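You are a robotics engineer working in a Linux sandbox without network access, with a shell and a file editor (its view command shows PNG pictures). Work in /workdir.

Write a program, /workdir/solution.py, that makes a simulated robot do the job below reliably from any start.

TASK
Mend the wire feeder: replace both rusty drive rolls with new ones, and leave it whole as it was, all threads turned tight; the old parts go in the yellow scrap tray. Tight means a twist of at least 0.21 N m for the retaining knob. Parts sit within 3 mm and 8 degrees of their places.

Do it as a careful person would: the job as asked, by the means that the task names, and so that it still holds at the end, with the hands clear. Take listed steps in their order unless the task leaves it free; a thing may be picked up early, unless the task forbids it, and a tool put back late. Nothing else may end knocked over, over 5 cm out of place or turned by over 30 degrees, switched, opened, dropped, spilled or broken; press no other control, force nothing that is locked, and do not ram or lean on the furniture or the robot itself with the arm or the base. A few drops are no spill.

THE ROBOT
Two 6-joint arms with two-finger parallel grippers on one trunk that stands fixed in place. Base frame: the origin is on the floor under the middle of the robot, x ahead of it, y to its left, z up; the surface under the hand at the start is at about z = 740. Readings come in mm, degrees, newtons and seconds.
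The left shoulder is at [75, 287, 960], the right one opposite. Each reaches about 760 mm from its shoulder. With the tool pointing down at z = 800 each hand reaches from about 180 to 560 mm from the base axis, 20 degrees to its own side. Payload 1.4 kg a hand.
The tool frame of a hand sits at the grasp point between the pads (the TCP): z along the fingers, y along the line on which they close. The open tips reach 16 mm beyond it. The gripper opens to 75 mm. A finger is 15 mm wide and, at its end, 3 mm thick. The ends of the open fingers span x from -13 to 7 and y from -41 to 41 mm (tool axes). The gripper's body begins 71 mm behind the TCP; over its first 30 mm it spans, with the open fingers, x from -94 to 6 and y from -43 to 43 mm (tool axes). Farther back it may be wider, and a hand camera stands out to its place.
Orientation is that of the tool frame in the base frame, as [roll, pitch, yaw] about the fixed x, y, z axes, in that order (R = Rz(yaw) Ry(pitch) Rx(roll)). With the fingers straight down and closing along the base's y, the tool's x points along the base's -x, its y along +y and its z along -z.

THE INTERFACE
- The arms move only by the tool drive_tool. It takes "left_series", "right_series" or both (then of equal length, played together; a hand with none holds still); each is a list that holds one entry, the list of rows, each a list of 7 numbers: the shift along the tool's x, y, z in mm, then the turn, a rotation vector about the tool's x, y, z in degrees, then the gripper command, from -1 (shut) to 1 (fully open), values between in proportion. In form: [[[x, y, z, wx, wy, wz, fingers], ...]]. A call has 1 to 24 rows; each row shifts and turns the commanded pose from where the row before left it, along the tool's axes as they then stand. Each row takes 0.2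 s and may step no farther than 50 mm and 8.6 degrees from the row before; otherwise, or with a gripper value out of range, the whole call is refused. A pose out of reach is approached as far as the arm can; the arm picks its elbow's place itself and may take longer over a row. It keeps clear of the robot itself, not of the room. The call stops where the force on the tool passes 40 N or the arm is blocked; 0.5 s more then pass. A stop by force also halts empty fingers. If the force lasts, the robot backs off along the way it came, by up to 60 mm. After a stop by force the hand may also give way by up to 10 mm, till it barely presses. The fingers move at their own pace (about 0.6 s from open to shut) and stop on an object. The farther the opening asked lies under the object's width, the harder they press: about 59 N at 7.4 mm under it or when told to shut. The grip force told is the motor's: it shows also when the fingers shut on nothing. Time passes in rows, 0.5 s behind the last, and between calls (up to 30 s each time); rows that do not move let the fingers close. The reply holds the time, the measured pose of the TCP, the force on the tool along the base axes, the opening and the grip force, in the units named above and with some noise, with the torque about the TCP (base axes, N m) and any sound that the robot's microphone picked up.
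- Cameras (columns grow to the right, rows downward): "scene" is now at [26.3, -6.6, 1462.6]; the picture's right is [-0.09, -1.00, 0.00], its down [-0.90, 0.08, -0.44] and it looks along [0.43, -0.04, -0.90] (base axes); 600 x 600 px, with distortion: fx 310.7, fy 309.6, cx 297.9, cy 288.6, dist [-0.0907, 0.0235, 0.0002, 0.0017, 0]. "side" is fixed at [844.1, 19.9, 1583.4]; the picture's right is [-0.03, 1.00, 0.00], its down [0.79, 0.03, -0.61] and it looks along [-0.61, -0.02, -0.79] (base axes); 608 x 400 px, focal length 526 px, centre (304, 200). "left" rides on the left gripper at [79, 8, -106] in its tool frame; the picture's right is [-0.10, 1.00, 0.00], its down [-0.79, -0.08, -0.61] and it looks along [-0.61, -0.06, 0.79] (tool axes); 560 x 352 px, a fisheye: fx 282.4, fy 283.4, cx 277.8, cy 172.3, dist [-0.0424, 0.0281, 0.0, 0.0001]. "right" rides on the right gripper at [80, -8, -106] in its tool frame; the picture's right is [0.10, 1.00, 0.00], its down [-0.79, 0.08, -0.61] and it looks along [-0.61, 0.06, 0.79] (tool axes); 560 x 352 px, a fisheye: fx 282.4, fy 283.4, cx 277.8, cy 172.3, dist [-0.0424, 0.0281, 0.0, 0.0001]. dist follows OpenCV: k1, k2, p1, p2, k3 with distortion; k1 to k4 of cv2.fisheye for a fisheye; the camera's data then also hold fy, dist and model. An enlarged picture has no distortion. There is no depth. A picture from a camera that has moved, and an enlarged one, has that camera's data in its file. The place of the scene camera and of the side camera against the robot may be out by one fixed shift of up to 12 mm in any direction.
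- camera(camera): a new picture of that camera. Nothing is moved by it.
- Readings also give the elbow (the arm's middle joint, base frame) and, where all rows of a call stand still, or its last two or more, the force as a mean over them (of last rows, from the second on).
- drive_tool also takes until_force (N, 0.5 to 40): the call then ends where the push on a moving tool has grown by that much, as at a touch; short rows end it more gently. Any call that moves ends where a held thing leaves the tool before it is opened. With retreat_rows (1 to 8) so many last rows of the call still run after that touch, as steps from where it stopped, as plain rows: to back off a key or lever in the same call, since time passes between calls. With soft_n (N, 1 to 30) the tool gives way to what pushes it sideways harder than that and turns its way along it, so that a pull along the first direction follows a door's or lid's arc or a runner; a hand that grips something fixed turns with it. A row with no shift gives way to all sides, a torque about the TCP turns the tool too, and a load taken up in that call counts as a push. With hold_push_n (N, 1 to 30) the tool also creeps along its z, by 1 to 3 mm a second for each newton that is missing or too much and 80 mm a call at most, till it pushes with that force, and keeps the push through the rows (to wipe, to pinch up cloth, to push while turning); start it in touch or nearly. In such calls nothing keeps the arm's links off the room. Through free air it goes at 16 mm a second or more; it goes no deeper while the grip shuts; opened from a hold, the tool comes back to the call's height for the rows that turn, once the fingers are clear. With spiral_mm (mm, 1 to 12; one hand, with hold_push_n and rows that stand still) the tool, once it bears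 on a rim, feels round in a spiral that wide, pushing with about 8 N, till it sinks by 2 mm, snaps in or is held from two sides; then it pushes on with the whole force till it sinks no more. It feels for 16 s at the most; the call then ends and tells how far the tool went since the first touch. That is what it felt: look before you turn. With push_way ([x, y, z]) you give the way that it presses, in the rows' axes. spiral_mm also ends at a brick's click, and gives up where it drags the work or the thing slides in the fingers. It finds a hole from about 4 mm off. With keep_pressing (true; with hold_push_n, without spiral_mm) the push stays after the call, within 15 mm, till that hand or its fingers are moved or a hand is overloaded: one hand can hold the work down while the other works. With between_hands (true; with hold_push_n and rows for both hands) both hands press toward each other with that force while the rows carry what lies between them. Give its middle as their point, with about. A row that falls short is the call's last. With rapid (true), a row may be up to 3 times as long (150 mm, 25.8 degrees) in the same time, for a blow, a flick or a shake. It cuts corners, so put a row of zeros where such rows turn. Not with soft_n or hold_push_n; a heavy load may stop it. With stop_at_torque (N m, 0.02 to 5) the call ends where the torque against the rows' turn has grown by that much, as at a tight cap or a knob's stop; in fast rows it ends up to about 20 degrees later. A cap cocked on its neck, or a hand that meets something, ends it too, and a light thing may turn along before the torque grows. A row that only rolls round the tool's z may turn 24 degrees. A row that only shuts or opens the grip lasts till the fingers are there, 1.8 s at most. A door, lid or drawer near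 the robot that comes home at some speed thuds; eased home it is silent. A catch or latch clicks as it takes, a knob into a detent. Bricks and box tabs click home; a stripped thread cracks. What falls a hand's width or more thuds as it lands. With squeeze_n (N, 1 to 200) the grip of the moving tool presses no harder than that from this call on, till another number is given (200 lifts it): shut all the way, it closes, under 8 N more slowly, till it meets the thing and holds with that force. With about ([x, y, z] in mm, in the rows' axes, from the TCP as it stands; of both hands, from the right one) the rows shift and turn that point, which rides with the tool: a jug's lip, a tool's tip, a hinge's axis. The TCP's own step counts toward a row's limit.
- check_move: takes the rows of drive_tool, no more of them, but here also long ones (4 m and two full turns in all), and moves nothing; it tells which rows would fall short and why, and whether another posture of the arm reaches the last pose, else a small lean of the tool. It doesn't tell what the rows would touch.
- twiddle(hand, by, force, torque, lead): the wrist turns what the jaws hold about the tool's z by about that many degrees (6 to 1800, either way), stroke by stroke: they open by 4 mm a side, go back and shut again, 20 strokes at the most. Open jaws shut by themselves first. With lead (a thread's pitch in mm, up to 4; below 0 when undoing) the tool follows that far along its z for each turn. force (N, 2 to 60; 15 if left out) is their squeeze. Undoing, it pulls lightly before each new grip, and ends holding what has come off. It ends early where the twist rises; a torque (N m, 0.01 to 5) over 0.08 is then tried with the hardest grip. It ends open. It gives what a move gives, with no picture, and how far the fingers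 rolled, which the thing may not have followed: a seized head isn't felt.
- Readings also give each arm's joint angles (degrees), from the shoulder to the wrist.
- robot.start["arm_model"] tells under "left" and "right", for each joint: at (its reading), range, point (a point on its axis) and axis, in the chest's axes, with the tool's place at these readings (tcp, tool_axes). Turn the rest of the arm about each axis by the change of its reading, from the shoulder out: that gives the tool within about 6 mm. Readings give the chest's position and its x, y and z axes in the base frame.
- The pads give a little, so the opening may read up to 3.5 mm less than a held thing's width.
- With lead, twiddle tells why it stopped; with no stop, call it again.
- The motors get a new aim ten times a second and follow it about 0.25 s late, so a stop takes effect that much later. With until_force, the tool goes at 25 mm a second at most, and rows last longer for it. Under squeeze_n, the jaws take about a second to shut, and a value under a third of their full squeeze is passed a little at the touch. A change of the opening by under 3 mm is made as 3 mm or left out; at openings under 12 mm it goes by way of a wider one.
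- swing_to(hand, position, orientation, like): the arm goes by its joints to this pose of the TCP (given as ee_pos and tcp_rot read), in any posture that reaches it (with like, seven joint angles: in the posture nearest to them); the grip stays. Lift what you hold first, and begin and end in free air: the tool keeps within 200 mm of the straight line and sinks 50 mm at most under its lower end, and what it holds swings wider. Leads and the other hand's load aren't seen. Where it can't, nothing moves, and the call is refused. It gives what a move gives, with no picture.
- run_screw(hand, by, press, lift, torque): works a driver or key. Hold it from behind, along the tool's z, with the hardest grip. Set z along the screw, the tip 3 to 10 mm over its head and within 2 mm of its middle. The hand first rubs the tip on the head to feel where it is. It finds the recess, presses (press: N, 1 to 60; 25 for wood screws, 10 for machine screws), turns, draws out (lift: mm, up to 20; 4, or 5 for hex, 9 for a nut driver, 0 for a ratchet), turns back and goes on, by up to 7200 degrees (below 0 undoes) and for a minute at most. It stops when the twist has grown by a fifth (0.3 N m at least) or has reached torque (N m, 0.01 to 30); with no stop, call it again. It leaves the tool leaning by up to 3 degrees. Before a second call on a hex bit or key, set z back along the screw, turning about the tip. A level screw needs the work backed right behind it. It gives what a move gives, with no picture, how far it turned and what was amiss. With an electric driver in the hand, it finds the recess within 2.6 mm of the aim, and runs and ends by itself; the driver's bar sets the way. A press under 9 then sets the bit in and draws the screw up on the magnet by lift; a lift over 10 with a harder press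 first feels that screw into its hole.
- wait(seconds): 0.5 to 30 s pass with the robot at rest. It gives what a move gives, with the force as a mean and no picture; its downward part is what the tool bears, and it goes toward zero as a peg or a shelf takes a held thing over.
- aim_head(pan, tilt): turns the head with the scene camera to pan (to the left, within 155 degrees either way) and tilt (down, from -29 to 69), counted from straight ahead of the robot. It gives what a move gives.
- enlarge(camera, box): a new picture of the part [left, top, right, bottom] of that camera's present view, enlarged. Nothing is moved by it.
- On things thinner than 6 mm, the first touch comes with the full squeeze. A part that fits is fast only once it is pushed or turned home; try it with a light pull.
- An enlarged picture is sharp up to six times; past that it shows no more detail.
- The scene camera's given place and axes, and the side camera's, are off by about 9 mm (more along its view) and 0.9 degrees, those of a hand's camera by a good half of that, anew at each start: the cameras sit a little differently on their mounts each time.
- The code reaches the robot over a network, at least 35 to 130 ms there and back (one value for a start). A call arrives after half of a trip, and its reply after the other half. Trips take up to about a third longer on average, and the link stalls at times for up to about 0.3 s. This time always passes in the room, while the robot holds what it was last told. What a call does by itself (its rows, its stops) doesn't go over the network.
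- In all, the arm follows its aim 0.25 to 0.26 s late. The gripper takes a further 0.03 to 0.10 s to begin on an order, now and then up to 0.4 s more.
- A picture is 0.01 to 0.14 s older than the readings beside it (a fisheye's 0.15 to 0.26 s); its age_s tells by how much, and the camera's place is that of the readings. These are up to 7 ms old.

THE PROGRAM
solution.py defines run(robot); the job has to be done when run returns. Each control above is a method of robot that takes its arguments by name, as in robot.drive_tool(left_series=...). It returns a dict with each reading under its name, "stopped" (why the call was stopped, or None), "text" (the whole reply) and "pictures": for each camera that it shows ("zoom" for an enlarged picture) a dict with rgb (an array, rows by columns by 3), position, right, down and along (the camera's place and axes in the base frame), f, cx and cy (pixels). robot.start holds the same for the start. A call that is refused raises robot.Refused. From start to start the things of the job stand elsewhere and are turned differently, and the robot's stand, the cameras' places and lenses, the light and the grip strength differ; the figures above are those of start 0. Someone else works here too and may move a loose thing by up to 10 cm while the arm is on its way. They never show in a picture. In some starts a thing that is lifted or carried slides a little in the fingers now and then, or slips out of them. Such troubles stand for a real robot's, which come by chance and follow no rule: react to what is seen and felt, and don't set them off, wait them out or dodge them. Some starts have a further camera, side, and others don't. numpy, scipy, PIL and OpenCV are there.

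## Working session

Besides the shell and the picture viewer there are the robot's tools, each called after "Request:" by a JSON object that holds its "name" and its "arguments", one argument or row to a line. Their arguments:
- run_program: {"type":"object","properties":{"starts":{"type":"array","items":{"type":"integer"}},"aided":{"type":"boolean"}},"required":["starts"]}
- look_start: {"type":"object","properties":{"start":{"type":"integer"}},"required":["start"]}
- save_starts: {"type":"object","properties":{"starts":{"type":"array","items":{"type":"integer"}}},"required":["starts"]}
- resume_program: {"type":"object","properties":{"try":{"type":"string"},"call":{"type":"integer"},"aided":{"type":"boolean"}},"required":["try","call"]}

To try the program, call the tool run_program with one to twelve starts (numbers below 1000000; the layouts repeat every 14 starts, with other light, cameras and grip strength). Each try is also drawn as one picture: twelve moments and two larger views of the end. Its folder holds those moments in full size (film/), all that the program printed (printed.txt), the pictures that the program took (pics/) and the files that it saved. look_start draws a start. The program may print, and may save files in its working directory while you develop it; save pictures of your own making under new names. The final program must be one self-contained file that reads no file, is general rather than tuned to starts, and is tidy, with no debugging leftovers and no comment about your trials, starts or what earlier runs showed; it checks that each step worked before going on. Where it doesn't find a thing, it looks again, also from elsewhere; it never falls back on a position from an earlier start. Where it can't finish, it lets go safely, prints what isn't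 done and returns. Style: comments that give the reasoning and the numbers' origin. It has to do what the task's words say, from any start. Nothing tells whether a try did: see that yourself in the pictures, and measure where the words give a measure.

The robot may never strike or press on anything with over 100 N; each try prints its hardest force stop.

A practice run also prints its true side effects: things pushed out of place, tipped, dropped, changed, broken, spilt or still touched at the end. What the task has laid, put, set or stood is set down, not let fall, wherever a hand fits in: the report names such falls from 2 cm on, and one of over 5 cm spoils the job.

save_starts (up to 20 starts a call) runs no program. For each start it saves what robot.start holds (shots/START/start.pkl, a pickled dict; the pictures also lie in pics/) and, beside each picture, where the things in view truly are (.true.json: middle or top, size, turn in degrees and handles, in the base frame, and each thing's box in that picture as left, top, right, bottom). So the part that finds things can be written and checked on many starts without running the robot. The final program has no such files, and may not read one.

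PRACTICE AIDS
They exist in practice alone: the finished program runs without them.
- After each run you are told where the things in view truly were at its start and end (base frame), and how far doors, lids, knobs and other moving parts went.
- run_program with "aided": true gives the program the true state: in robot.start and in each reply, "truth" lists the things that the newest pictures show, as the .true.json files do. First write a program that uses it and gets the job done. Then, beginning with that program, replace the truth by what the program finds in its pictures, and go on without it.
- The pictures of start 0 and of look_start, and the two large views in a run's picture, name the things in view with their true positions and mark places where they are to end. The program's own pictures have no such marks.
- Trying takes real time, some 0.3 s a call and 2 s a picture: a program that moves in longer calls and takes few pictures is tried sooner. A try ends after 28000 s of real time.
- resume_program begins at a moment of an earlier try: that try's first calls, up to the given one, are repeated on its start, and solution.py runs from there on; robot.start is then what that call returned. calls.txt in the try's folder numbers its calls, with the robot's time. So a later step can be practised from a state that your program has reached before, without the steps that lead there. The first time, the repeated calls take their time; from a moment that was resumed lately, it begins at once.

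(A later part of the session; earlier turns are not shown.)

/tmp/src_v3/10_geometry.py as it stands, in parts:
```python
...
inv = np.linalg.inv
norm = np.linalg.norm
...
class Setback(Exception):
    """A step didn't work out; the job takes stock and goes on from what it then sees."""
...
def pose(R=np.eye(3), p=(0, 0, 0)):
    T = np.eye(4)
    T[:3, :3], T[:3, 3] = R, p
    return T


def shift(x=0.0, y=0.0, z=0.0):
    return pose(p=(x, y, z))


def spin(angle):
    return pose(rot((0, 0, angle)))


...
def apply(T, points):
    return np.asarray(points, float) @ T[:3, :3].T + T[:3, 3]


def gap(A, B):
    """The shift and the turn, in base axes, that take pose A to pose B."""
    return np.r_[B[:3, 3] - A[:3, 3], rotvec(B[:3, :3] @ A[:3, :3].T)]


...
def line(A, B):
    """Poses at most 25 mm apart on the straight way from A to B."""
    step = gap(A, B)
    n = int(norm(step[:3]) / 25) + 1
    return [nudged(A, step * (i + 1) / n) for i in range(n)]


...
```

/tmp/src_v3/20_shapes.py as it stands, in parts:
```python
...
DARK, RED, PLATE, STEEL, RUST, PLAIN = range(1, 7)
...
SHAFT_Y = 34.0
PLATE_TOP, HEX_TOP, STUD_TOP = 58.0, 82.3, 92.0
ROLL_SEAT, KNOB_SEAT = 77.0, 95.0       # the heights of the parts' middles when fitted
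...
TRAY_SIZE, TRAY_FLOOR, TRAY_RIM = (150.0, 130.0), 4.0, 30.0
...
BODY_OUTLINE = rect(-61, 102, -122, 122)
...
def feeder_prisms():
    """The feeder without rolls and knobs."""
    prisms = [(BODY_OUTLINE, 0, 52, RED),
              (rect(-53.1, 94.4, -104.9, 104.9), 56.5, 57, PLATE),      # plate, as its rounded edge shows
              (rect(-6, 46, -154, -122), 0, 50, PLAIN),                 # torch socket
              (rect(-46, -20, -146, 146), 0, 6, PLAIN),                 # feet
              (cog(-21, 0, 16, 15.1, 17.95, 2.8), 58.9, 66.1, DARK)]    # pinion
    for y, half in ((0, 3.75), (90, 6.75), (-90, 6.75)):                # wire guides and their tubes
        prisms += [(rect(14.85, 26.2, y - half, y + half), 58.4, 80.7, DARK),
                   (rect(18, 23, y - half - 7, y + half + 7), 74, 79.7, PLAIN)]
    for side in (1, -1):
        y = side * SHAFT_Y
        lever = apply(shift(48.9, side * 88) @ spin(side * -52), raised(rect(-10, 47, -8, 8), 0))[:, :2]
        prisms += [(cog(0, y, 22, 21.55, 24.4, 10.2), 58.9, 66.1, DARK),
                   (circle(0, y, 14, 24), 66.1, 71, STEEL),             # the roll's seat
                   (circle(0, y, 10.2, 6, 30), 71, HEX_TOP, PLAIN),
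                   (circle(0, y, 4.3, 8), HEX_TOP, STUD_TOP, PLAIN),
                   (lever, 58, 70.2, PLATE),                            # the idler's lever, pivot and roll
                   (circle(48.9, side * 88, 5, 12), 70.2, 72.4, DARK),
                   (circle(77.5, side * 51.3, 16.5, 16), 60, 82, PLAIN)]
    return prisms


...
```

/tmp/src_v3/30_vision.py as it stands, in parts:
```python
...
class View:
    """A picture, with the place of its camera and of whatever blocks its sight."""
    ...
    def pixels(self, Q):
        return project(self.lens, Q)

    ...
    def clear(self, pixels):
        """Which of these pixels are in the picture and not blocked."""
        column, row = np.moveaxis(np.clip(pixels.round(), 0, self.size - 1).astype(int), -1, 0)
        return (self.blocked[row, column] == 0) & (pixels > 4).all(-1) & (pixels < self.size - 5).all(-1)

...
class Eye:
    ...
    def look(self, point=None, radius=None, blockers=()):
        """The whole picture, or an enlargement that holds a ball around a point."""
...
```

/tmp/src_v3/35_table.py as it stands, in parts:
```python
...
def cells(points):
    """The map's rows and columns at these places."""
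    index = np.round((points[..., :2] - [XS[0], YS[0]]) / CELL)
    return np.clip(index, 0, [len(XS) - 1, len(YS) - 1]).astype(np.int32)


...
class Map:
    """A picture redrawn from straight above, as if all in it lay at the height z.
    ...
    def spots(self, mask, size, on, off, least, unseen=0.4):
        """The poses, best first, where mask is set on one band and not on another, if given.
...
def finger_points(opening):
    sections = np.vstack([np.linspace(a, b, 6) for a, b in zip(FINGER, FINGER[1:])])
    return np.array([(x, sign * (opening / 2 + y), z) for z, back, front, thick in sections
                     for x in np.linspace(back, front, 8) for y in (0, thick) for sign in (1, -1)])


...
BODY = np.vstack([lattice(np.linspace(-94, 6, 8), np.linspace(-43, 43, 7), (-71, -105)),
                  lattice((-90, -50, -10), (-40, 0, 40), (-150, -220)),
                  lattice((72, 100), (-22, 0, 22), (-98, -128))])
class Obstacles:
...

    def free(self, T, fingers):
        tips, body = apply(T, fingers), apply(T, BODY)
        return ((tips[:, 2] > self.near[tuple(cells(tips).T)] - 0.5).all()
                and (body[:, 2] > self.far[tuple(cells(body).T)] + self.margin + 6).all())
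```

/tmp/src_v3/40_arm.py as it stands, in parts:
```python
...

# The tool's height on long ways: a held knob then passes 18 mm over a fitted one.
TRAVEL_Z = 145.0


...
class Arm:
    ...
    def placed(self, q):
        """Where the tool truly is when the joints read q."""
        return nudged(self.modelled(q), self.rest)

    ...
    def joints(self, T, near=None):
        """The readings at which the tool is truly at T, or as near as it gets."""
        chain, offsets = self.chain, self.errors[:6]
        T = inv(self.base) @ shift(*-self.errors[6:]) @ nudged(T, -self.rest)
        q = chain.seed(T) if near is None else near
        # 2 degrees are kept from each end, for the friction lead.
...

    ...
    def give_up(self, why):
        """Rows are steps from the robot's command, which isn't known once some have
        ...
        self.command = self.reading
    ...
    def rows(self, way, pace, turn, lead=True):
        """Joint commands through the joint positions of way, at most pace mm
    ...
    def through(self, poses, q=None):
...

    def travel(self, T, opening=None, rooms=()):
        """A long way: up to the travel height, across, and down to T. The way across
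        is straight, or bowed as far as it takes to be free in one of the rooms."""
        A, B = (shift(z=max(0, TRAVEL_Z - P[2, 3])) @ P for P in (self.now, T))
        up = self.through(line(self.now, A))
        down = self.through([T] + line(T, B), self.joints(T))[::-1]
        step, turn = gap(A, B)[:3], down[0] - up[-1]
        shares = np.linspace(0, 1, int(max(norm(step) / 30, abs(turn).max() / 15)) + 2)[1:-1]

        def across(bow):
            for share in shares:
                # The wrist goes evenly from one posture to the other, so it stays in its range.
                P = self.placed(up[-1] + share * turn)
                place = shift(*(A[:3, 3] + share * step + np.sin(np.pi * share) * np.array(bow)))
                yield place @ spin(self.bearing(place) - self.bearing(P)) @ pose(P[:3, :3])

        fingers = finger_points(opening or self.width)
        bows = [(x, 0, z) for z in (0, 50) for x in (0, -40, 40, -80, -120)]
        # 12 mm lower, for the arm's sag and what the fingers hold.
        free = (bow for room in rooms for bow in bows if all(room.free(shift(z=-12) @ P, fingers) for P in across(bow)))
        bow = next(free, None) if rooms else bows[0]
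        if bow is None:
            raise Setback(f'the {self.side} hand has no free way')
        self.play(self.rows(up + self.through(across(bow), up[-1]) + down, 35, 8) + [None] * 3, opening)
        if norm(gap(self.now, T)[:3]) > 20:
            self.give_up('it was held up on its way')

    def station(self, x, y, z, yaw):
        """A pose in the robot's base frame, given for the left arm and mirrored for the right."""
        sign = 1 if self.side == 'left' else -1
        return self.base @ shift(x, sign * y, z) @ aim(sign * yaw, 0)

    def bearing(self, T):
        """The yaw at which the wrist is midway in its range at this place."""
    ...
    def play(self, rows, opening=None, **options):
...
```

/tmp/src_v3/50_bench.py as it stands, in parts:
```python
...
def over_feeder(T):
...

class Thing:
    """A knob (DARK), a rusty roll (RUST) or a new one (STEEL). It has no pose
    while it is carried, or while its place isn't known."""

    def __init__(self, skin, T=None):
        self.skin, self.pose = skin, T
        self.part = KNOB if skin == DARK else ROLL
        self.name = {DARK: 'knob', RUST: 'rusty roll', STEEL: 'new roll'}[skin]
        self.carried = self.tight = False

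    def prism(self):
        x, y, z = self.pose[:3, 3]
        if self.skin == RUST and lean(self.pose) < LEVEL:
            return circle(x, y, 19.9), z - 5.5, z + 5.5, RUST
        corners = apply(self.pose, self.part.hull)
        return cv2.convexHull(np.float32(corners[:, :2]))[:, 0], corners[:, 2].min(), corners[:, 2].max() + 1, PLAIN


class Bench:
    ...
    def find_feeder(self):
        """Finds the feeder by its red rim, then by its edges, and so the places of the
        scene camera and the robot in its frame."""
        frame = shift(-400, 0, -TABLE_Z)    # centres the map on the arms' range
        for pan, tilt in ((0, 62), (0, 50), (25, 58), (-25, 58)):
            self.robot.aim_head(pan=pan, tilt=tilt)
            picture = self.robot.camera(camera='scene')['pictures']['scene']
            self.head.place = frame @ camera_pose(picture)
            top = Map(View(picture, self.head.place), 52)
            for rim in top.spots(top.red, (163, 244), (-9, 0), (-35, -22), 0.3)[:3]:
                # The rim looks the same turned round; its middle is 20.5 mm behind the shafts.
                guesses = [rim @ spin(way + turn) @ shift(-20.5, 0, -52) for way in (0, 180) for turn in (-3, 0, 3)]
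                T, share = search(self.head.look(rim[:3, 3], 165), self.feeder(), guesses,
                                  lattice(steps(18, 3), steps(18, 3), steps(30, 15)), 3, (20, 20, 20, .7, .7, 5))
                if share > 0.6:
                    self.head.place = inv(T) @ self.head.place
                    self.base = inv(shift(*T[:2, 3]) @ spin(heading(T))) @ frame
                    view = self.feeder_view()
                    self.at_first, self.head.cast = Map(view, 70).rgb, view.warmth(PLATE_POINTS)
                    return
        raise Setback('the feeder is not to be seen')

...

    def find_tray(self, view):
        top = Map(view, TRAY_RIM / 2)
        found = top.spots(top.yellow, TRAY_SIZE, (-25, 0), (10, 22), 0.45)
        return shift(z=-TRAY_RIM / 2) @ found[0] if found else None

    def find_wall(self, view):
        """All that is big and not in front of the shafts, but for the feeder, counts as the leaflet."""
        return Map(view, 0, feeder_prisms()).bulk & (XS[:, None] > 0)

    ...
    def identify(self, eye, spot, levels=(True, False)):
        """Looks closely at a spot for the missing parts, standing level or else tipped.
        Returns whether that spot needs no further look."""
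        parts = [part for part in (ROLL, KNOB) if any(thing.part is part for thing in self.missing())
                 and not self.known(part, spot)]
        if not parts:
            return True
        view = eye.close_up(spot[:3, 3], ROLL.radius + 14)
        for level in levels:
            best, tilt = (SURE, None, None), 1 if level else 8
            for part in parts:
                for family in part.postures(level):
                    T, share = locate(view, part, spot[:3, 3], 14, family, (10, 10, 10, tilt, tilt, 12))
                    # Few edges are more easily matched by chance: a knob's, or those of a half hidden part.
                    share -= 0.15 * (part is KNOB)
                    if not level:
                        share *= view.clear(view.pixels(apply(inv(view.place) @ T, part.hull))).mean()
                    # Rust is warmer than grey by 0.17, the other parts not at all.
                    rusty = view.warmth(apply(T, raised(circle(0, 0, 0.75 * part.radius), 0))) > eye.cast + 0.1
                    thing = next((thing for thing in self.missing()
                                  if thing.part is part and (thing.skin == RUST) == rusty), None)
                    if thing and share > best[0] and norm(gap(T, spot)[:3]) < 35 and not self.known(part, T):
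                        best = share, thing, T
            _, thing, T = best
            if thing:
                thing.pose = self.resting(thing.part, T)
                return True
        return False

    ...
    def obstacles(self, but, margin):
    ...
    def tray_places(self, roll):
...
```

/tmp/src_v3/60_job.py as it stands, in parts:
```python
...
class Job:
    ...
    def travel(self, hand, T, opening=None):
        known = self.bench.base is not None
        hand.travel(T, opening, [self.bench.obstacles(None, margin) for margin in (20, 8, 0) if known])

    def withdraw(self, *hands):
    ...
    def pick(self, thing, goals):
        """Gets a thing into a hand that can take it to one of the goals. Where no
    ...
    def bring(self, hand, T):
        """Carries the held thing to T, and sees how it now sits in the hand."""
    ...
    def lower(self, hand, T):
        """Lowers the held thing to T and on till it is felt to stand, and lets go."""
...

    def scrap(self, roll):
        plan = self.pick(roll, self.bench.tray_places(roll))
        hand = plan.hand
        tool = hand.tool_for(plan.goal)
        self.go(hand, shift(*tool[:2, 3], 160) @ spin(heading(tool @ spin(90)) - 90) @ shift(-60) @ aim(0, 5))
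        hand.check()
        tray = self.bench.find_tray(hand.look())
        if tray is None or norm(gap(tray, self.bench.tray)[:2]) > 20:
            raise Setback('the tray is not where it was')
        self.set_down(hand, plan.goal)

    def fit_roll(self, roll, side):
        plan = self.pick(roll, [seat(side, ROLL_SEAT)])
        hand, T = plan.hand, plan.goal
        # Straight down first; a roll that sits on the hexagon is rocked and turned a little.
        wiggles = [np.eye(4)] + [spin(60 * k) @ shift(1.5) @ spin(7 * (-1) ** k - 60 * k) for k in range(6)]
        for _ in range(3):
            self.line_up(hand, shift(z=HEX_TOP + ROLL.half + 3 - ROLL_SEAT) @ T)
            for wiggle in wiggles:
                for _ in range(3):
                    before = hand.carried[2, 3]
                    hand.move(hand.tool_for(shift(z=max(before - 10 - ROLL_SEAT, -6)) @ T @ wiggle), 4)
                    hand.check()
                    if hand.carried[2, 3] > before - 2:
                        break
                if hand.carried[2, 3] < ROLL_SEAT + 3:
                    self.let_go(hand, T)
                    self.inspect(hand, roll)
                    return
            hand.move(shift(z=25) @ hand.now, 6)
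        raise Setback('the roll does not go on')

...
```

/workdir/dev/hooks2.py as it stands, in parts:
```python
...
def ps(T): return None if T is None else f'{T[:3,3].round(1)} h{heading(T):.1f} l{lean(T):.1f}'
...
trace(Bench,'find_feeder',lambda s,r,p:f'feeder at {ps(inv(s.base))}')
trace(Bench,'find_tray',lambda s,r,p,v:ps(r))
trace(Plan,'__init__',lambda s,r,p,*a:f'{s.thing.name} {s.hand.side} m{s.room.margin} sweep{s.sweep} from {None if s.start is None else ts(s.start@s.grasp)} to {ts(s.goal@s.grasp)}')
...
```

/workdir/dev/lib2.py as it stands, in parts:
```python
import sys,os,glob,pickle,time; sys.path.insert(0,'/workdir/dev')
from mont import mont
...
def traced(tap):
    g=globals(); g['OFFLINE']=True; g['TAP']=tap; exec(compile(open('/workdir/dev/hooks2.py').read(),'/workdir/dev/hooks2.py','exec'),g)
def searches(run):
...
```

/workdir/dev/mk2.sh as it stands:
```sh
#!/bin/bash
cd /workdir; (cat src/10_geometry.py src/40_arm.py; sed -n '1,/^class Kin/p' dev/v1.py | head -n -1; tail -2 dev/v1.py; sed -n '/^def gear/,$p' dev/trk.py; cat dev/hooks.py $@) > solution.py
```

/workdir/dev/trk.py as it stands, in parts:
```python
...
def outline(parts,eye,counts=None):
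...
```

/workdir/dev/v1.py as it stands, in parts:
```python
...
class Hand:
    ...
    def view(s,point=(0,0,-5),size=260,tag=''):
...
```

```bash
cd /workdir && sed -n 1,60p runs/029_start100/log.txt | cut -c1-220; sed -n 254,300p runs/029_start100/log.txt | cut -c1-220
```

```text
===== [0] finding the feeder
[1 4s] l travel [199.4 539.8 218.3] yaw50 t0 miss[ 1.  0.  2. -0. -0.  0.] w74.9
[2 8s] r travel [ 200.2 -538.1  218.9] yaw-50 t0 miss[-0. -2.  1. -0. -0.  0.] w74.9
[6 9s]  find_feeder feeder at [475.9  -6.4 740. ] h-1.0 l0.0 s99 (4 calls)
[7 9s]  find_tray [ -44. -230.    0.] h78.0 l0.0
[8 9s]  identify scene spot [-106.  274.   10.] True new roll [-102.6  275.5    6. ] h26.1 l0.0 s66
[9 9s]  identify scene spot [ 28. 150.  10.] True new roll [ 28.1 144.6   6. ] h-7.0 l0.0 s71
[9 9s]  identify scene spot [  10. -310.   10.] True 
[9 9s]  survey tray [ -44. -230.    0.] h78.0 l0.0 rusty roll [ 0. 34. 77.] h0.0 l0.0; knob [ 0. 34. 95.] h0.0 l0.0; new roll [-102.6  275.5    6. ] h26.1 l0.0; rusty roll [  0. -34.  77.] h0.0 l0.0; knob [  0. -34.  95.
[10 16s] r travel [-170.9 -325.6  139.3] yaw-19 t0 miss[ 1. -1.  1. -0. -0.  0.] w74.9
[14 19s] r calibrate True f99 (4 calls)
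[15 23s] r travel [-49.3 -33.5 189.8] yaw36 t15 miss[ 1. -2.  0. -0. -0. -0.] w60.0
[16 23s] r fix True [-18.5 -10.   -3.2  -2.4   0.1  -0.9] f14 s85
[17 27s] r travel [-108.8  -20.8  167.8] yaw12 t15 miss[ 1. -1.  2.  0. -0. -0.] w60.0
[18 27s] r fix True [-0.3  0.2 -0.9 -0.2  0.1  0.1] f98 s98
[19 33s] r travel [-267.8 -539.4  219.1] yaw-49 t0 miss[1. 1. 1. 0. 0. 0.] w60.0
[20 36s] l travel [-183.1  333.1  138.7] yaw21 t0 miss[ 1.  0.  1.  0. -0. -0.] w74.9
[24 39s] l calibrate True f98 (4 calls)
[25 43s] l travel [-50.3  34.4 189.7] yaw-35 t15 miss[ 1.  0.  0. -0. -0.  0.] w60.0
[26 43s] l fix True [-20.8  -2.   -2.3  -0.9   1.3   1.7] f22 s91
[27 47s] l travel [-55.2  96.1 168.6] yaw-60 t15 miss[ 1. -0.  1. -0. -0. -0.] w60.0
[28 47s] l fix True [ 1.6 -1.2 -0.3 -0.2  0.6 -0.7] f85 s84
TRUTH drive roll [524.0, 145.0, 746.0] y-157.0 t0; drive roll [393.0, 276.0, 746.0] y56.0 t0; retaining knob [495.0, 34.0, 835.0] y-90.0 t0; retaining knob [495.0, -34.0, 835.0] y-90.0 t0; rusty drive roll [495.0, 34.0, 
===== [28] taking the left knob off
[28 47s]  __init__ knob left m4 sweep45 from [ -5.1  36.1 107.1] yaw-22 t20 to [-38.1  74.1  81.8] yaw-22 t20
[29 51s] l travel [ -6.   35.9 142.4] yaw-22 t20 miss[ 1.  0. -0.  0.  0. -0.] w39.1
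[30 51s] l fix True [-0.6  1.4  0.6  0.2 -0.3  0.6] f99
[31 51s] l find knob near [ 0. 34. 95.] -> [-0.4 34.  95.3] h-44.8 l0.4 s89
[32 52s] l play 2 rapid [ -2.5  38.5 141.6] yaw-68 t20 lag[ 0.9  1.7 -3.   0.1  0.5  0. ] F[-2.8  0.6 -0.7] Tz0.02 w39.1
[33 53s] l move miss[-0.1  0.8 -2.2] [ -2.1  38.3 129.6] yaw-67 t20 lag[-0.9  1.8 -6.5  0.3  0.6  0.2] F[0.1 0.5 0.2] Tz0.01 w39.1
[33 53s] l settle True [-0.1  0.8 -2.2  0.1  0.2  0.1]
[34 55s] l move miss[ 0.2  0.8 -0.9] [ -2.4  38.3 108.3] yaw-68 t20 lag[-1.5  2.3 -8.   0.3  0.6  0.2] F[-0.6 -0.7  0.5] Tz0.0 w39.1
[34 55s] l settle True [ 0.2  0.8 -0.9 -0.  -0.   0.2]
[35 56s] l play 5 rapid [ -4.4  32.3 108.9] yaw23 t20 lag[-1.6 -1.4  6.6  0.3 -0.2 -0. ] F[ 0.4  0.9 -3.3] Tz-0.06 w26.6 held [ 0.6 34.5 96.8] h0.3 l0.5
[36 58s] l play 5 rapid [ -1.4  39.  108.2] yaw-68 t20 lag[-0.2  1.8 -4.9  0.4  0.6  0. ] F[-2.3  1.7 -0.3] Tz0.02 w39.5 held [ 0.8 33.9 96.1] h-90.0 l0.3
[37 60s] l play 5 rapid [ -5.   32.2 109. ] yaw23 t20 lag[-1.1 -1.3  6.9  0.2 -0.1 -0. ] F[-1.3  1.8 -4.3] Tz-0.06 w26.6 held [ 0.1 34.4 96.9] h0.2 l0.3
[38 62s] l play 5 rapid [ -1.8  38.6 109.6] yaw-67 t20 lag[-0.2  2.3 -6.4  0.4  0.7 -0. ] F[-2.2  1.8 -0.9] Tz-0.01 w39.5 held [ 0.4 33.5 97.6] h-89.9 l0.4
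[39 64s] l play 5 rapid [ -4.8  32.5 109.8] yaw23 t20 lag[-1.2 -1.5  6.4  0.2 -0.2 -0.2] F[-2.   1.4 -3.4] Tz0.03 w26.2 held [ 0.3 34.7 97.7] h0.5 l0.5
[40 66s] l play 5 rapid [ -1.4  39.7 108.8] yaw-67 t20 lag[-1.   1.5 -6.3  0.3  0.9 -0. ] F[ 0.5 -1.2  1.2] Tz0.0 w39.5 held [ 0.9 34.6 96.8] h-89.9 l0.5
[41 67s] l play 5 rapid [ -5.2  32.4 110.3] yaw22 t20 lag[-0.8 -1.5  6.2  0.4 -0.   0.4] F[ 2.3 -1.5 -3.1] Tz-0.02 w26.2 held [-0.1 34.5 98.2] h-0.1 l0.2
[42 69s] l play 5 rapid [ -2.1  38.3 108.4] yaw-67 t20 lag[-0.7  2.6 -5.8  0.4  1.  -0.2] F[-1.4  1.5 -0.5] Tz0.01 w39.5 held [ 0.1 33.2 96.4] h-89.8 l0.6
[43 71s] l play 5 rapid [ -4.3  32.4 109.4] yaw23 t20 lag[-1.7 -1.5  7.4  0.3 -0.3  0.1] F[ 1.9 -0.4 -3.4] Tz-0.01 w26.6 held [ 0.7 34.6 97.3] h0.2 l0.6
[44 73s] l play 5 rapid [ -2.8  39.5 108.6] yaw-68 t20 lag[-0.1  1.9 -5.6  0.3  0.9  0.1] F[-3.3  0.2  1. ] Tz0.0 w38.4 held [-0.5 34.4 96.6] h-90.1 l0.5
[45 74s] l play 5 rapid [ -5.8  32.1 109.5] yaw23 t19 lag[-0.3 -1.2  7.6  0.3 -0.5  0.1] F[ 1.7 -0.4 -2. ] Tz-0.03 w26.6 held [-0.8 34.2 97.4] h0.2 l0.7
[46 76s] l play 5 rapid [ -2.4  39.4 109.7] yaw-67 t20 lag[-0.2  1.8 -6.2  0.3  1.  -0.1] F[-1.9  0.5 -0.3] Tz0.02 w38.8 held [-0.1 34.3 97.7] h-89.8 l0.6
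[47 78s] l play 5 rapid [ -5.5  32.2 109.8] yaw22 t20 lag[-0.5 -1.3  7.7  0.2 -0.2  0.2] F[-1.2  2.3 -3.2] Tz-0.07 w26.6 held [-0.4 34.4 97.7] h-0.0 l0.5
[48 80s] l play 5 rapid [ -2.3  40.  109.4] yaw-67 t20 lag[-0.2  1.  -5.9  0.3  0.9 -0. ] F[-1.4  1.7 -0.2] Tz0.03 w38.8 held [-0.1 34.9 97.4] h-89.9 l0.5
[49 82s] l play 5 rapid [ -5.2  32.2 110. ] yaw23 t20 lag[-0.8 -1.3  7.8  0.4 -0.3  0.2] F[-1.1  1.4 -4.7] Tz-0.05 w26.6 held [-0.2 34.3 97.9] h0.1 l0.5
[50 84s] l play 5 rapid [ -4.2  39.9 107.8] yaw-67 t20 lag[ 1.7  0.6 -3.9  0.   0.6 -0.1] F[-2.7  1.3 -1.7] Tz0.03 w38.8 held [-2.  34.8 95.8] h-89.9 l0.1
[51 85s] l play 5 rapid [ -6.5  31.6 109. ] yaw23 t19 lag[ 0.5 -0.6  9.1  0.1 -0.6  0.2] F[-2.8  2.5 -3.1] Tz-0.05 w26.2 held [-1.5 33.8 96.9] h0.1 l0.8
[52 87s] l play 5 rapid [ -0.2  37.7 112.1] yaw-67 t20 lag[-0.9  2.4 -6.7  0.4  0.9 -0.1] F[ 0.6 -0.9  0.6] Tz0.03 w39.5 held [  2.   32.5 100.1] h-89.8 l0.5
[53 89s] l play 5 rapid [ -3.5  32.6 112.1] yaw23 t20 lag[-2.5 -1.6  6.3  0.2 -0.  -0.3] F[-2.9  2.6 -2.9] Tz-0.05 w26.6 held [  1.6  34.8 100. ] h0.6 l0.4
[54 91s] l play 5 rapid [ -2.5  38.7 109.7] yaw-68 t20 lag[ 0.   2.2 -5.1  0.2  0.6  0.3] F[-2.2  1.3 -0.5] Tz0.06 w39.5 held [-0.4 33.6 97.6] h-90.3 l0.2
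[55 93s] l play 5 rapid [ -4.5  32.3 110. ] yaw23 t20 lag[-1.5 -1.4  8.6  0.2 -0.3 -0.2] F[-3.2  3.  -3.4] Tz-0.05 w26.6 held [ 0.5 34.5 97.9] h0.5 l0.5
[56 94s] l play 5 rapid [ -2.2  39.4 111.3] yaw-67 t20 lag[ 0.   1.8 -6.   0.4  0.6 -0.2] F[-2.6  1.3 -1.7] Tz0.03 w39.5 held [ 0.  34.2 99.3] h-89.7 l0.3
[57 96s] l play 5 rapid [ -5.3  32.2 111.6] yaw23 t20 lag[-0.7 -1.2  7.4  0.1 -0.2 -0.2] F[-2.1  3.2 -2.8] Tz-0.03 w26.6 held [-0.2 34.4 99.5] h0.5 l0.5
[58 98s] l play 5 rapid [ -3.9  39.1 110.4] yaw-67 t20 lag[ 1.7  2.  -5.1 -0.   0.6 -0. ] F[-2.6  0.6 -0.7] Tz0.02 w38.8 held [-1.7 34.  98.4] h-90.0 l0.1
[59 100s] l play 5 rapid [ -5.5  32.1 110.6] yaw23 t20 lag[-0.5 -1.2  8.7  0.  -0.2 -0.1] F[-0.9  1.5 -3.6] Tz-0.03 w26.6 held [-0.4 34.3 98.5] h0.4 l0.6
[60 101s] l play 5 rapid [ -1.6  39.5 111.3] yaw-67 t20 lag[ 0.4  1.6 -5.3  0.2  0.6 -0.1] F[-2.3  0.9 -0.5] Tz0.06 w38.8 held [ 0.6 34.4 99.3] h-89.9 l0.2
[61 103s] l play 5 rapid [ -4.6  32.6 112.4] yaw23 t20 lag[-1.4 -1.7  7.3  0.2 -0.3  0. ] F[-1.7  1.5 -3.9] Tz-0.02 w26.6 held [  0.4  34.8 100.3] h0.3 l0.5
===== [259] fitting the left knob
[259 405s]  __init__ knob left m4 sweep45 from [-38.5  73.9  81.8] yaw-23 t20 to [ -5.1  36.1 107.1] yaw-22 t20
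[259 405s]  __init__ knob left m4 sweep45 from [-38.5  73.9  81.8] yaw-23 t20 to [ -5.1  36.1 107.1] yaw-22 t20
[260 409s] l travel [-38.7  73.1 118.9] yaw-23 t20 miss[ 0.  1. -2.  0.  0. -0.] w38.8
[261 409s] l fix True [ 0.7 -0.7  1.4 -0.2 -0.7  0. ] f98
[262 409s] l find knob near [-33.  72.  70.] -> [-32.9  72.   69.6] h-45.0 l0.3 s82
[263 410s] l move miss[ 2.2 -0.1  1.4] [-40.2  74.2 100.3] yaw-22 t20 lag[ 0.5  2.  -5.2  0.2  0.5 -0. ] F[ 0.  -0.2 -0.8] Tz-0.01 w38.8
[265 412s] l settle True [ 1.5 -0.2  0.7 -0.1 -0.1  0.3] (2 calls)
[266 413s] l move miss[ 1.5  0.4 -0.2] [-39.6  73.7  81.9] yaw-22 t20 lag[-0.8  2.1 -6.7  0.4  0.5  0.1] F[-0.2 -0.2  0.4] Tz0.01 w38.8
[267 414s] l settle True [ 0.6  0.3  0.6  0.  -0.1 -0. ]
[268 416s] l grip [-38.5  73.8  81.2] yaw-23 t20 lag[ 2.2  1.1 -2.2  0.1  0.1 -0. ] F[-0.4 -1.1  0.7] Tz0.03 w26.2 held [-32.7  72.   69.7] h-45.0 l0.4
[269 418s] l move miss[1.3 0.  1.8] [-39.4  74.  114.8] yaw-23 t20 lag[ 3.3 -0.8  8.5 -0.6 -0.9  0.1] F[ 0.   0.1 -0.9] Tz-0.01 w26.2 held [-33.6  72.2 103.4] h-45.1 l0.3
[270 422s] l travel [ -5.8  31.9 138.1] yaw22 t20 miss[ 0. -1.  1.  0. -0.  0.] w26.2
[271 422s] l fix True [ 1.4  1.3  0.4 -0.4  0.4  0.1] f92
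[272 422s] l measure True load [-0.8  0.1 12.5] carried [  0.1  35.1 126.9] h0.2 l1.4 s64
[273 423s] l move miss[0.9 0.8 2.6] [ -5.6  31.1 116.3] yaw22 t20 lag[ 0.6 -0.4  6.7  0.3 -1.2 -0. ] F[ 0.8 -0.8  0.6] Tz-0.05 w26.6 held [ -1.   33.1 104.8] h-0.0 l0.7
[274 423s] l fix True [-0.4  0.1 -0.4  0.1  0.2  0. ] f99
[282 430s] l settle False [-0.4  0.3  1.1 -0.  -0.   0.2] (8 calls)
LINED retaining knob [497.0, 33.0, 846.0] y-90.0 t1; retaining knob [462.0, -73.0, 810.0] y-135.0 t0
[283 432s] l move miss[-0.7  0.4 -7.4] [ -4.1  31.6 115.4] yaw22 t21 lag[ -1.5   1.  -10.7   0.5   0.7   0.3] F[ 0.5 -1.   4.1] Tz-0.02 w26.2 held [  0.8  33.5 104. ] h-0.1 l0.6
[284 434s] l play 9 rapid [ -1.3  34.4 115. ] yaw-68 t22 lag[ -0.2   5.6 -11.9   1.    1.3  -0. ] F[-2.2  0.2  1.4] Tz-0.01 w26.2 held [  0.9  29.5 103.6] h-90.1 l1.3
[285 437s] l move miss[2.1 0.  1.8] [ -3.4  34.4 126.2] yaw-68 t22 lag[ 3.5 -0.9  9.1 -0.5 -1.   0.1] F[ 1.5 -1.5 -0.2] Tz0.01 w26.2 held [ -1.3  29.4 114.9] h-90.2 l1.0
[286 441s] l travel [ -6.6  31.8 137.3] yaw22 t21 miss[ 2.  0.  2. -0. -0.  0.] w26.2
[287 441s] l fix True [ 0.2  0.4  0.   0.  -0.1  0. ] f95
[288 441s] l measure True load [-1.3  0.1 12.8] carried [ -1.2  34.5 125.8] h-0.2 l0.4 s65
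[289 443s] l move miss[ 0.3 -0.2 -0.6] [ -5.6  32.  119.5] yaw23 t21 lag[-0.2  0.4 -3.1  0.1  0.2  0.1] F[ 0.2 -0.5  0.2] Tz0.0 w26.2 held [ -0.3  34.2 108.1] h0.1 l0.0
[290 443s] l fix True [ 0.2 -0.6  0.2 -0.   0.1 -0. ] f98
[290 443s] l settle True [ 0.1  0.5 -0.8  0.1 -0.  -0.1]
LINED retaining knob [496.0, 34.0, 848.0] y-90.0 t1; retaining knob [462.0, -73.0, 810.0] y-135.0 t0
[291 445s] l move miss[ 0.7  0.1 -6.1] [ -6.   31.7 114.1] yaw22 t21 lag[ -0.7   1.5 -12.1   0.7   0.4  -0.1] F[ 1.5 -2.1  4.7] Tz0.01 w26.2 held [ -0.8  33.9 102.6] h-0.0 l0.3
[292 447s] l play 9 rapid [ -1.4  40.1 113.4] yaw-67 t21 lag[ -0.4   0.4 -10.3   0.6   0.7  -0.5] F[-3.7  1.9  0.4] Tz0.03 w26.2 held [  0.9  34.7 102. ] h-89.6 l0.5
[293 449s] l move miss[-0.3 -0.1 10.9] [ -1.1  40.2 115.5] yaw-68 t21 lag[ 1.2 -1.  18.1 -0.8 -0.8  0.5] F[ 1.7 -0.7 -3.8] Tz-0.01 w26.2 held [  1.2  34.9 104. ] h-90.1 l0.1
[295 452s] l play 5 rapid [ -5.9  31.4 113.3] yaw23 t20 lag[-0.1 -0.5 -2.9  0.3  0.  -0. ] F[-2.2  2.5 -1.4] Tz0.02 w39.5 held [ -0.8  33.7 101.7] h0.2 l1.0
[296 454s] l play 5 rapid [ -1.3  40.3 112.7] yaw-67 t20 lag[-0.4  0.1 -3.5 -0.1  0.9 -0.2] F[-2.6  1.9  0.5] Tz0.07 w26.2 held [  0.9  35.2 100.7] h-89.9 l0.4
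[297 456s] l play 5 rapid [ -4.5  31.5 116.2] yaw22 t20 lag[-1.  -0.4 -5.5  0.6  0.4  0.2] F[-0.9  0.9 -0.1] Tz0.01 w39.5 held [  0.7  33.6 104.1] h-0.1 l0.3
[298 458s] l play 5 rapid [ -1.2  38.3 115.1] yaw-67 t21 lag[-0.4  2.1 -6.1  0.6  1.1 -0.5] F[-2.5  0.8  1.4] Tz0.08 w26.2 held [  1.   33.1 103.1] h-89.6 l0.8
[299 460s] l play 5 rapid [ -6.   32.5 112.6] yaw23 t20 lag[ 0.1 -1.  -3.6  0.3  0.2 -0.1] F[-2.9  0.8 -0.1] Tz-0.04 w39.1 held [ -0.9  34.7 100.5] h0.1 l0.1
[300 461s] l play 5 rapid [ -1.6  38.7 112. ] yaw-68 t20 lag[-0.1  1.6 -3.4  0.1  0.6  0. ] F[-3.2  2.3 -0.7] Tz0.03 w26.6 held [  0.6  33.6 100. ] h-90.1 l0.1
[301 463s] l play 5 rapid [ -3.7  30.7 116.3] yaw22 t20 lag[-1.7  0.3 -6.9  0.9  0.6  0.2] F[ 0.4  0.6 -0.1] Tz-0.03 w39.5 held [  1.5  32.7 104.2] h-0.1 l0.6
[302 465s] l play 5 rapid [ -0.8  38.7 114.4] yaw-67 t20 lag[-1.   1.6 -6.   0.4  1.  -0.4] F[-1.6  1.2 -0.2] Tz0.0 w26.2 held [  1.5  33.6 102.4] h-89.6 l0.6
[303 466s] l play 5 rapid [ -5.6  32.4 113. ] yaw22 t20 lag[-0.6 -0.7 -5.7  0.7  0.3  0.1] F[-1.6  1.8  0.3] Tz0.0 w39.1 held [ -0.5  34.5 100.9] h-0.0 l0.3
[304 468s] l play 5 rapid [ -1.1  39.5 112.2] yaw-67 t20 lag[-0.6  0.9 -4.1  0.6  0.6 -0.2] F[-3.7  1.9 -0.5] Tz0.04 w26.2 held [  1.1  34.3 100.1] h-89.9 l0.5
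[305 470s] l play 5 rapid [ -6.2  32.9 110.4] yaw22 t20 lag[ 0.1 -1.4 -3.5  0.4  0.1  0.4] F[-2.3  0.6 -0.4] Tz-0.01 w39.5 held [-1.  35.  98.3] h-0.3 l0.1
[306 472s] l play 5 rapid [ -0.9  39.7 110.2] yaw-68 t20 lag[-0.8  0.7 -2.5  0.1  0.7 -0. ] F[-2.   1.2 -0.6] Tz0.08 w26.6 held [ 1.3 34.5 98.2] h-90.1 l0.2
[307 474s] l play 5 rapid [ -4.8  31.  113.1] yaw22 t20 lag[-0.6 -0.1 -5.   0.6  0.5  0.3] F[-1.8  2.4 -0.3] Tz-0.02 w39.5 held [  0.4  33.1 101. ] h-0.2 l0.3
[308 476s] l play 5 rapid [ -1.   39.3 111.2] yaw-67 t20 lag[-0.7  1.  -3.8  0.1  0.9 -0.2] F[-1.9  1.6  0.2] Tz0.04 w26.2 held [ 1.3 34.2 99.2] h-89.9 l0.5
[309 478s] l play 5 rapid [ -5.1  32.5 112.2] yaw22 t20 lag[-0.5 -1.1 -4.9  0.7  0.3  0.2] F[-3.2  1.3 -0.1] Tz-0.01 w39.5 held [  0.   34.6 100.1] h-0.0 l0.4
```

View /workdir/runs/029_start103/film.png

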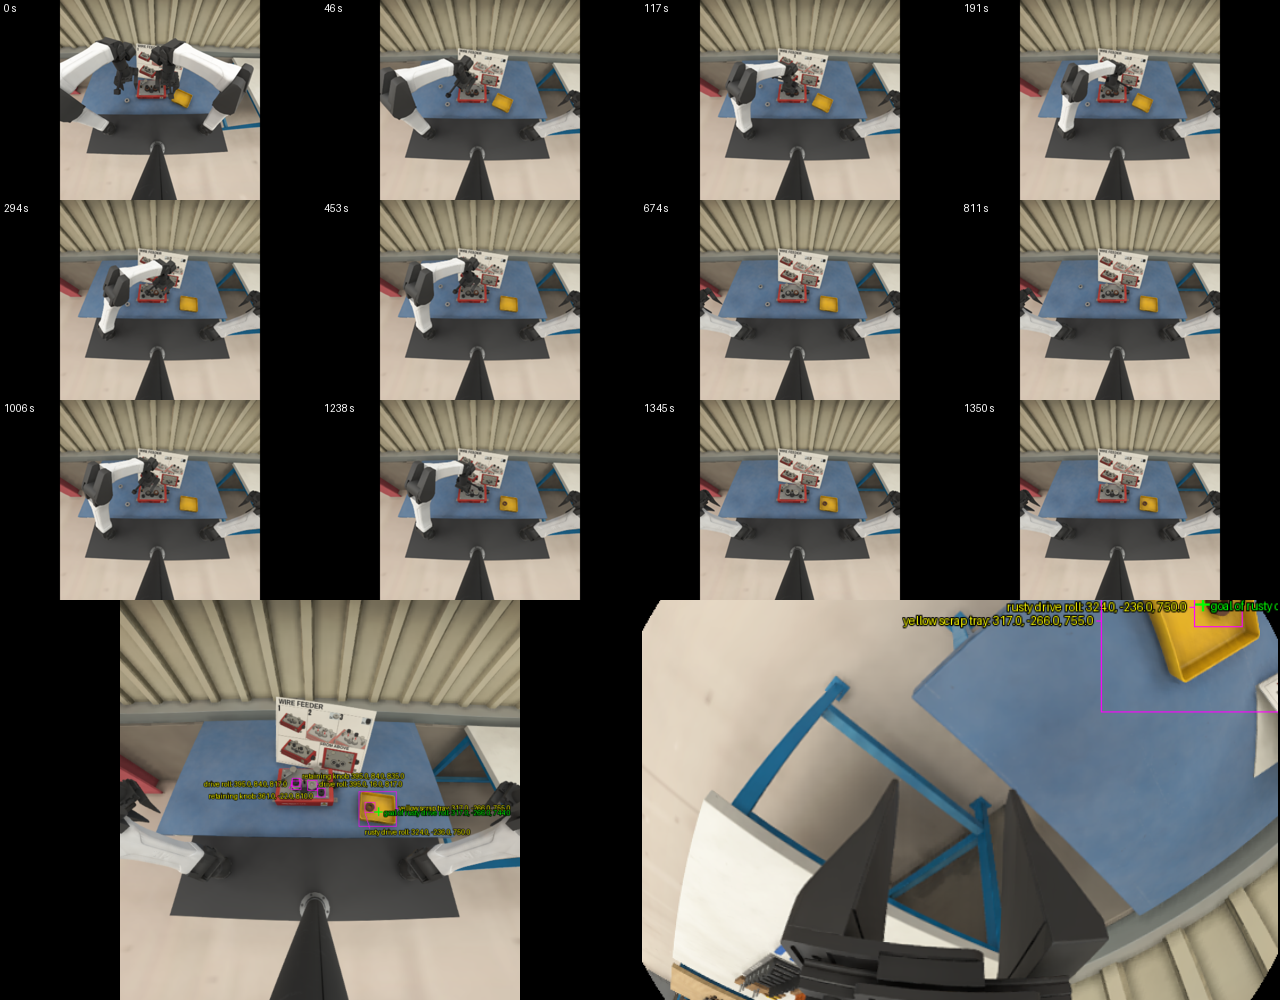

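```bash
cd /workdir && cat dev/ed.py && cat dev/drop.py dev/dropnew.py dev/sum.sh && cat > /tmp/e1.py <<'EOF'
import sys; sys.path.insert(0,'/workdir/dev')
def sub(path, old, new):
    s=open(path).read(); assert s.count(old)==1,(path,old[:60],s.count(old)); open(path,'w').write(s.replace(old,new))
def span(path,a,b,new):
    s=open(path).read(); i=s.index(a); j=s.index(b,i); open(path,'w').write(s[:i]+new+s[j:])
span('src/40_arm.py','    def travel(self, T, opening=None, rooms=()):','    def station(','''    def travel(self, T, opening=None, rooms=(), load=None):
        """A long way: up, across, and down to T. The way across is straight, or bowed as far
        as it takes to be free in one of the rooms. load is the points of what the fingers hold."""
        A, B = (shift(z=max(0, TRAVEL_Z - P[2, 3])) @ P for P in (self.now, T))
        step, turn = gap(A, B)[:3], self.joints(T) - self.q
        pace = 35 if load is None else 22
        shares = np.linspace(0, 1, int(max(norm(step) / (0.85 * pace), abs(turn).max() / 15)) + 2)

        def across(bow):
            for share in shares:
                # The wrist goes evenly from one posture to the other, so it stays in its range.
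                P = self.placed(self.q + share * turn)
                place = shift(*(A[:3, 3] + share * step + np.sin(np.pi * share) * np.array(bow)))
                yield place @ spin(self.bearing(place) - self.bearing(P)) @ pose(P[:3, :3])

        points = finger_points(opening or self.width)
        ways = [list(across((x, 0, z))) for z in (0, 50) for x in (0, -40, 40, -80, -120)]
        free = (way for room in rooms for way in ways if all(room.headroom(P, points) > SAG for P in way[1:-1]))
        way = next(free, None) if rooms else ways[0]
        if way is None:
            raise Setback(f'the {self.side} hand has no free way')
        if load is not None:
            way = self.lowered(way, T, rooms[0], np.vstack([points, load]))
        way = line(self.now, way[0]) + way[1:] + line(way[-1], T)
        self.play(self.rows(self.through(way), pace, 8) + [None] * 3, opening)
        if norm(gap(self.now, T)[:3]) > 20:
            self.give_up('it was held up on its way')

    def lowered(self, way, T, room, points):
        """The way to T as low as is safe, so that a part that slips doesn't fall far. It
        still clears the tray's rim everywhere, for the tray may have been moved."""
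        spare = [min(room.headroom(P, points), apply(P, points)[:, 2].min() - TRAY_RIM) - SAG - 5 for P in way]
        # The arm cuts corners, so each pose is also high enough for its neighbours.
        spare = [min(spare[max(i - 1, 0):i + 2]) for i in range(len(way))]
        for end, P in ((0, self.now), (-1, T)):
            spare[end] = min(spare[end], way[end][2, 3] - P[2, 3])
        return [shift(z=-max(sink, 0)) @ P for sink, P in zip(spare, way)]

''')
sub('src/40_arm.py','''# The tool's height on long ways: a held knob then passes 18 mm over a fitted one.
TRAVEL_Z = 145.0
''','''TRAVEL_Z = 145.0    # the tool's height on long ways: the finger tips then pass 22 mm over a fitted knob
SAG = 12.0          # how far a moving hand may be under its way; the task speaks of a centimetre
''')
span('src/35_table.py','    def free(self, T, fingers):','\n',"@@")
s=open('src/35_table.py').read(); s=s[:s.index('@@')]+'''    def headroom(self, T, fingers):
        """How far a hand with these points at its end could sink from T."""
        tips, body = apply(T, fingers), apply(T, BODY)
        return min((tips[:, 2] - self.near[tuple(cells(tips).T)]).min() + 0.5,
                   (body[:, 2] - self.far[tuple(cells(body).T)]).min() - self.margin - 6)

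    def free(self, T, fingers):
        return self.headroom(T, fingers) > 0
'''; open('src/35_table.py','w').write(s)
sub('src/60_job.py','''        known = self.bench.base is not None
        hand.travel(T, opening, [self.bench.obstacles(None, margin) for margin in (20, 8, 0) if known])
''','''        rooms = [self.bench.obstacles(None, margin) for margin in (20, 8, 0) if self.bench.base is not None]
        hand.travel(T, opening, rooms, hand.held and apply(hand.load, hand.held.part.hull))
''')
span('src/60_job.py','    def scrap(self, roll):','    def fit_roll(','''    def scrap(self, roll):
        """Lays a rusty roll in the tray, once the hand has seen that the tray is still there."""
        plan = self.pick(roll, self.bench.tray_places(roll))
        self.bring(plan.hand, shift(z=TRAY_RIM + 20) @ plan.goal)
        tray = self.bench.find_tray(plan.hand.look(), TRAY_RIM)
        if tray is None or norm(gap(tray, self.bench.tray)[:2]) > 20:
            raise Setback('the tray is not where it was')
        self.lower(plan.hand, plan.goal)

''')
span('src/50_bench.py','    def find_tray(self, view):','    def find_wall(','''    def find_tray(self, view, z=TRAY_RIM / 2):
        """The tray's pose, from its yellow outline. From afar that lies half way up it, from over it at its rim."""
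        top = Map(view, z)
        found = top.spots(top.yellow, TRAY_SIZE, (-25, 0), (10, 22), 0.45)
        return shift(z=-z) @ found[0] if found else None

''')
sub('src/50_bench.py','''                    if not level:
                        share *= view.clear(view.pixels(apply(inv(view.place) @ T, part.hull))).mean()
''','''                    if not level:
                        share *= view.clear(view.pixels(apply(inv(view.place) @ T, part.hull))).mean() * borne(part, T)
''')
sub('src/50_bench.py','''class Thing:
''','''def borne(part, T):
    """Whether a part at this pose lies on something, and neither in the air nor in the feeder's body."""
    lowest = apply(T, part.hull)[:, 2].min()
    return lowest > BODY_TOP - 6 if over_feeder(T) else abs(lowest) < 14


class Thing:
''')
sub('src/20_shapes.py','PLATE_TOP, HEX_TOP, STUD_TOP = 58.0, 82.3, 92.0','BODY_TOP, PLATE_TOP, HEX_TOP, STUD_TOP = 52.0, 58.0, 82.3, 92.0')
sub('src/20_shapes.py','(BODY_OUTLINE, 0, 52, RED)','(BODY_OUTLINE, 0, BODY_TOP, RED)')
sub('src/50_bench.py','Map(View(picture, self.head.place), 52)','Map(View(picture, self.head.place), BODY_TOP)')
sub('src/50_bench.py','shift(-20.5, 0, -52) for way in (0, 180) for turn in (-3, 0, 3)]','shift(-20.5, 0, -BODY_TOP)\n                           for way in (0, 180) for turn in (-3, 0, 3)]')
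sub('dev/hooks2.py',"lambda s,r,p,v:ps(r))","lambda s,r,p,v,*a:f'{ps(r)} against {ps(s.tray)}')")
EOF
python3 /tmp/e1.py && dev/mk.sh dev/hooks2.py dev/main.py
```

```text
def edit(p,*pairs):
    p='/workdir/'+p; s=open(p).read()
    for a,b in pairs:
        assert s.count(a)==1,(p,a,s.count(a)); s=s.replace(a,b)
    open(p,'w').write(s)
def between(p,a,b):
    s=open('/workdir/'+p).read(); i=s.index(a); return s[i:s.index(b,i)] if b else s[i:]

# ---- injected drops: the fingers open by accident at a random row of a carry
import random
DROP={}
_send=Arm.send
def send(s,steps,**o):
    if not DROP:
        rng=DROP['rng']=random.Random(int(abs(TAP.start['left_ee_pos'][0]*1000)+TAP.start['left_ee_pos'][2]*10)); DROP['left']={'knob':2,'rusty roll':1,'new roll':1}; DROP['seen']=set()
    rng=DROP['rng']
    if s.held and s.held.carried and not o and len(steps)>3 and DROP['left'][s.held.name] and not DROP.get('busy') and rng.random()<P_DROP:
        DROP['left'][s.held.name]-=1; k=rng.randrange(1,len(steps)); w=s.held.part.width+14
        say('DROP',s.held.name,'row',k,'of',len(steps))
        _send(s,steps[:k]+[(q,w) for q,_ in steps[k:k+3]]+[(None,w)]*3)
        raise Setback('dropped')
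    return _send(s,steps,**o)
Arm.send=send
P_DROP=.3
_rescue=Job.rescue
def rescue(s,t):
    DROP['busy']=1
    try: return _rescue(s,t)
    finally: DROP['busy']=0
Job.rescue=rescue

P_DROP=.45
_send2=Arm.send
def send(s,steps,**o):
    r=_send2(s,steps,**o)
    if not DROP.get('set'): DROP['set']=1; DROP['left']={'knob':0,'rusty roll':0,'new roll':3}
    return r
Arm.send=send

#!/bin/bash
# sum.sh NNN: setbacks and final truth of each try of a batch
cd /workdir/runs
for d in $1_start*; do echo "## $d: $(tail -1 $d/printed.txt | cut -c1-150)"; grep -e 'SETBACK' -e '=====' $d/log.txt | grep -B1 SETBACK | grep -v '^--' | cut -c1-${2:-210}; done
1974 lines
```

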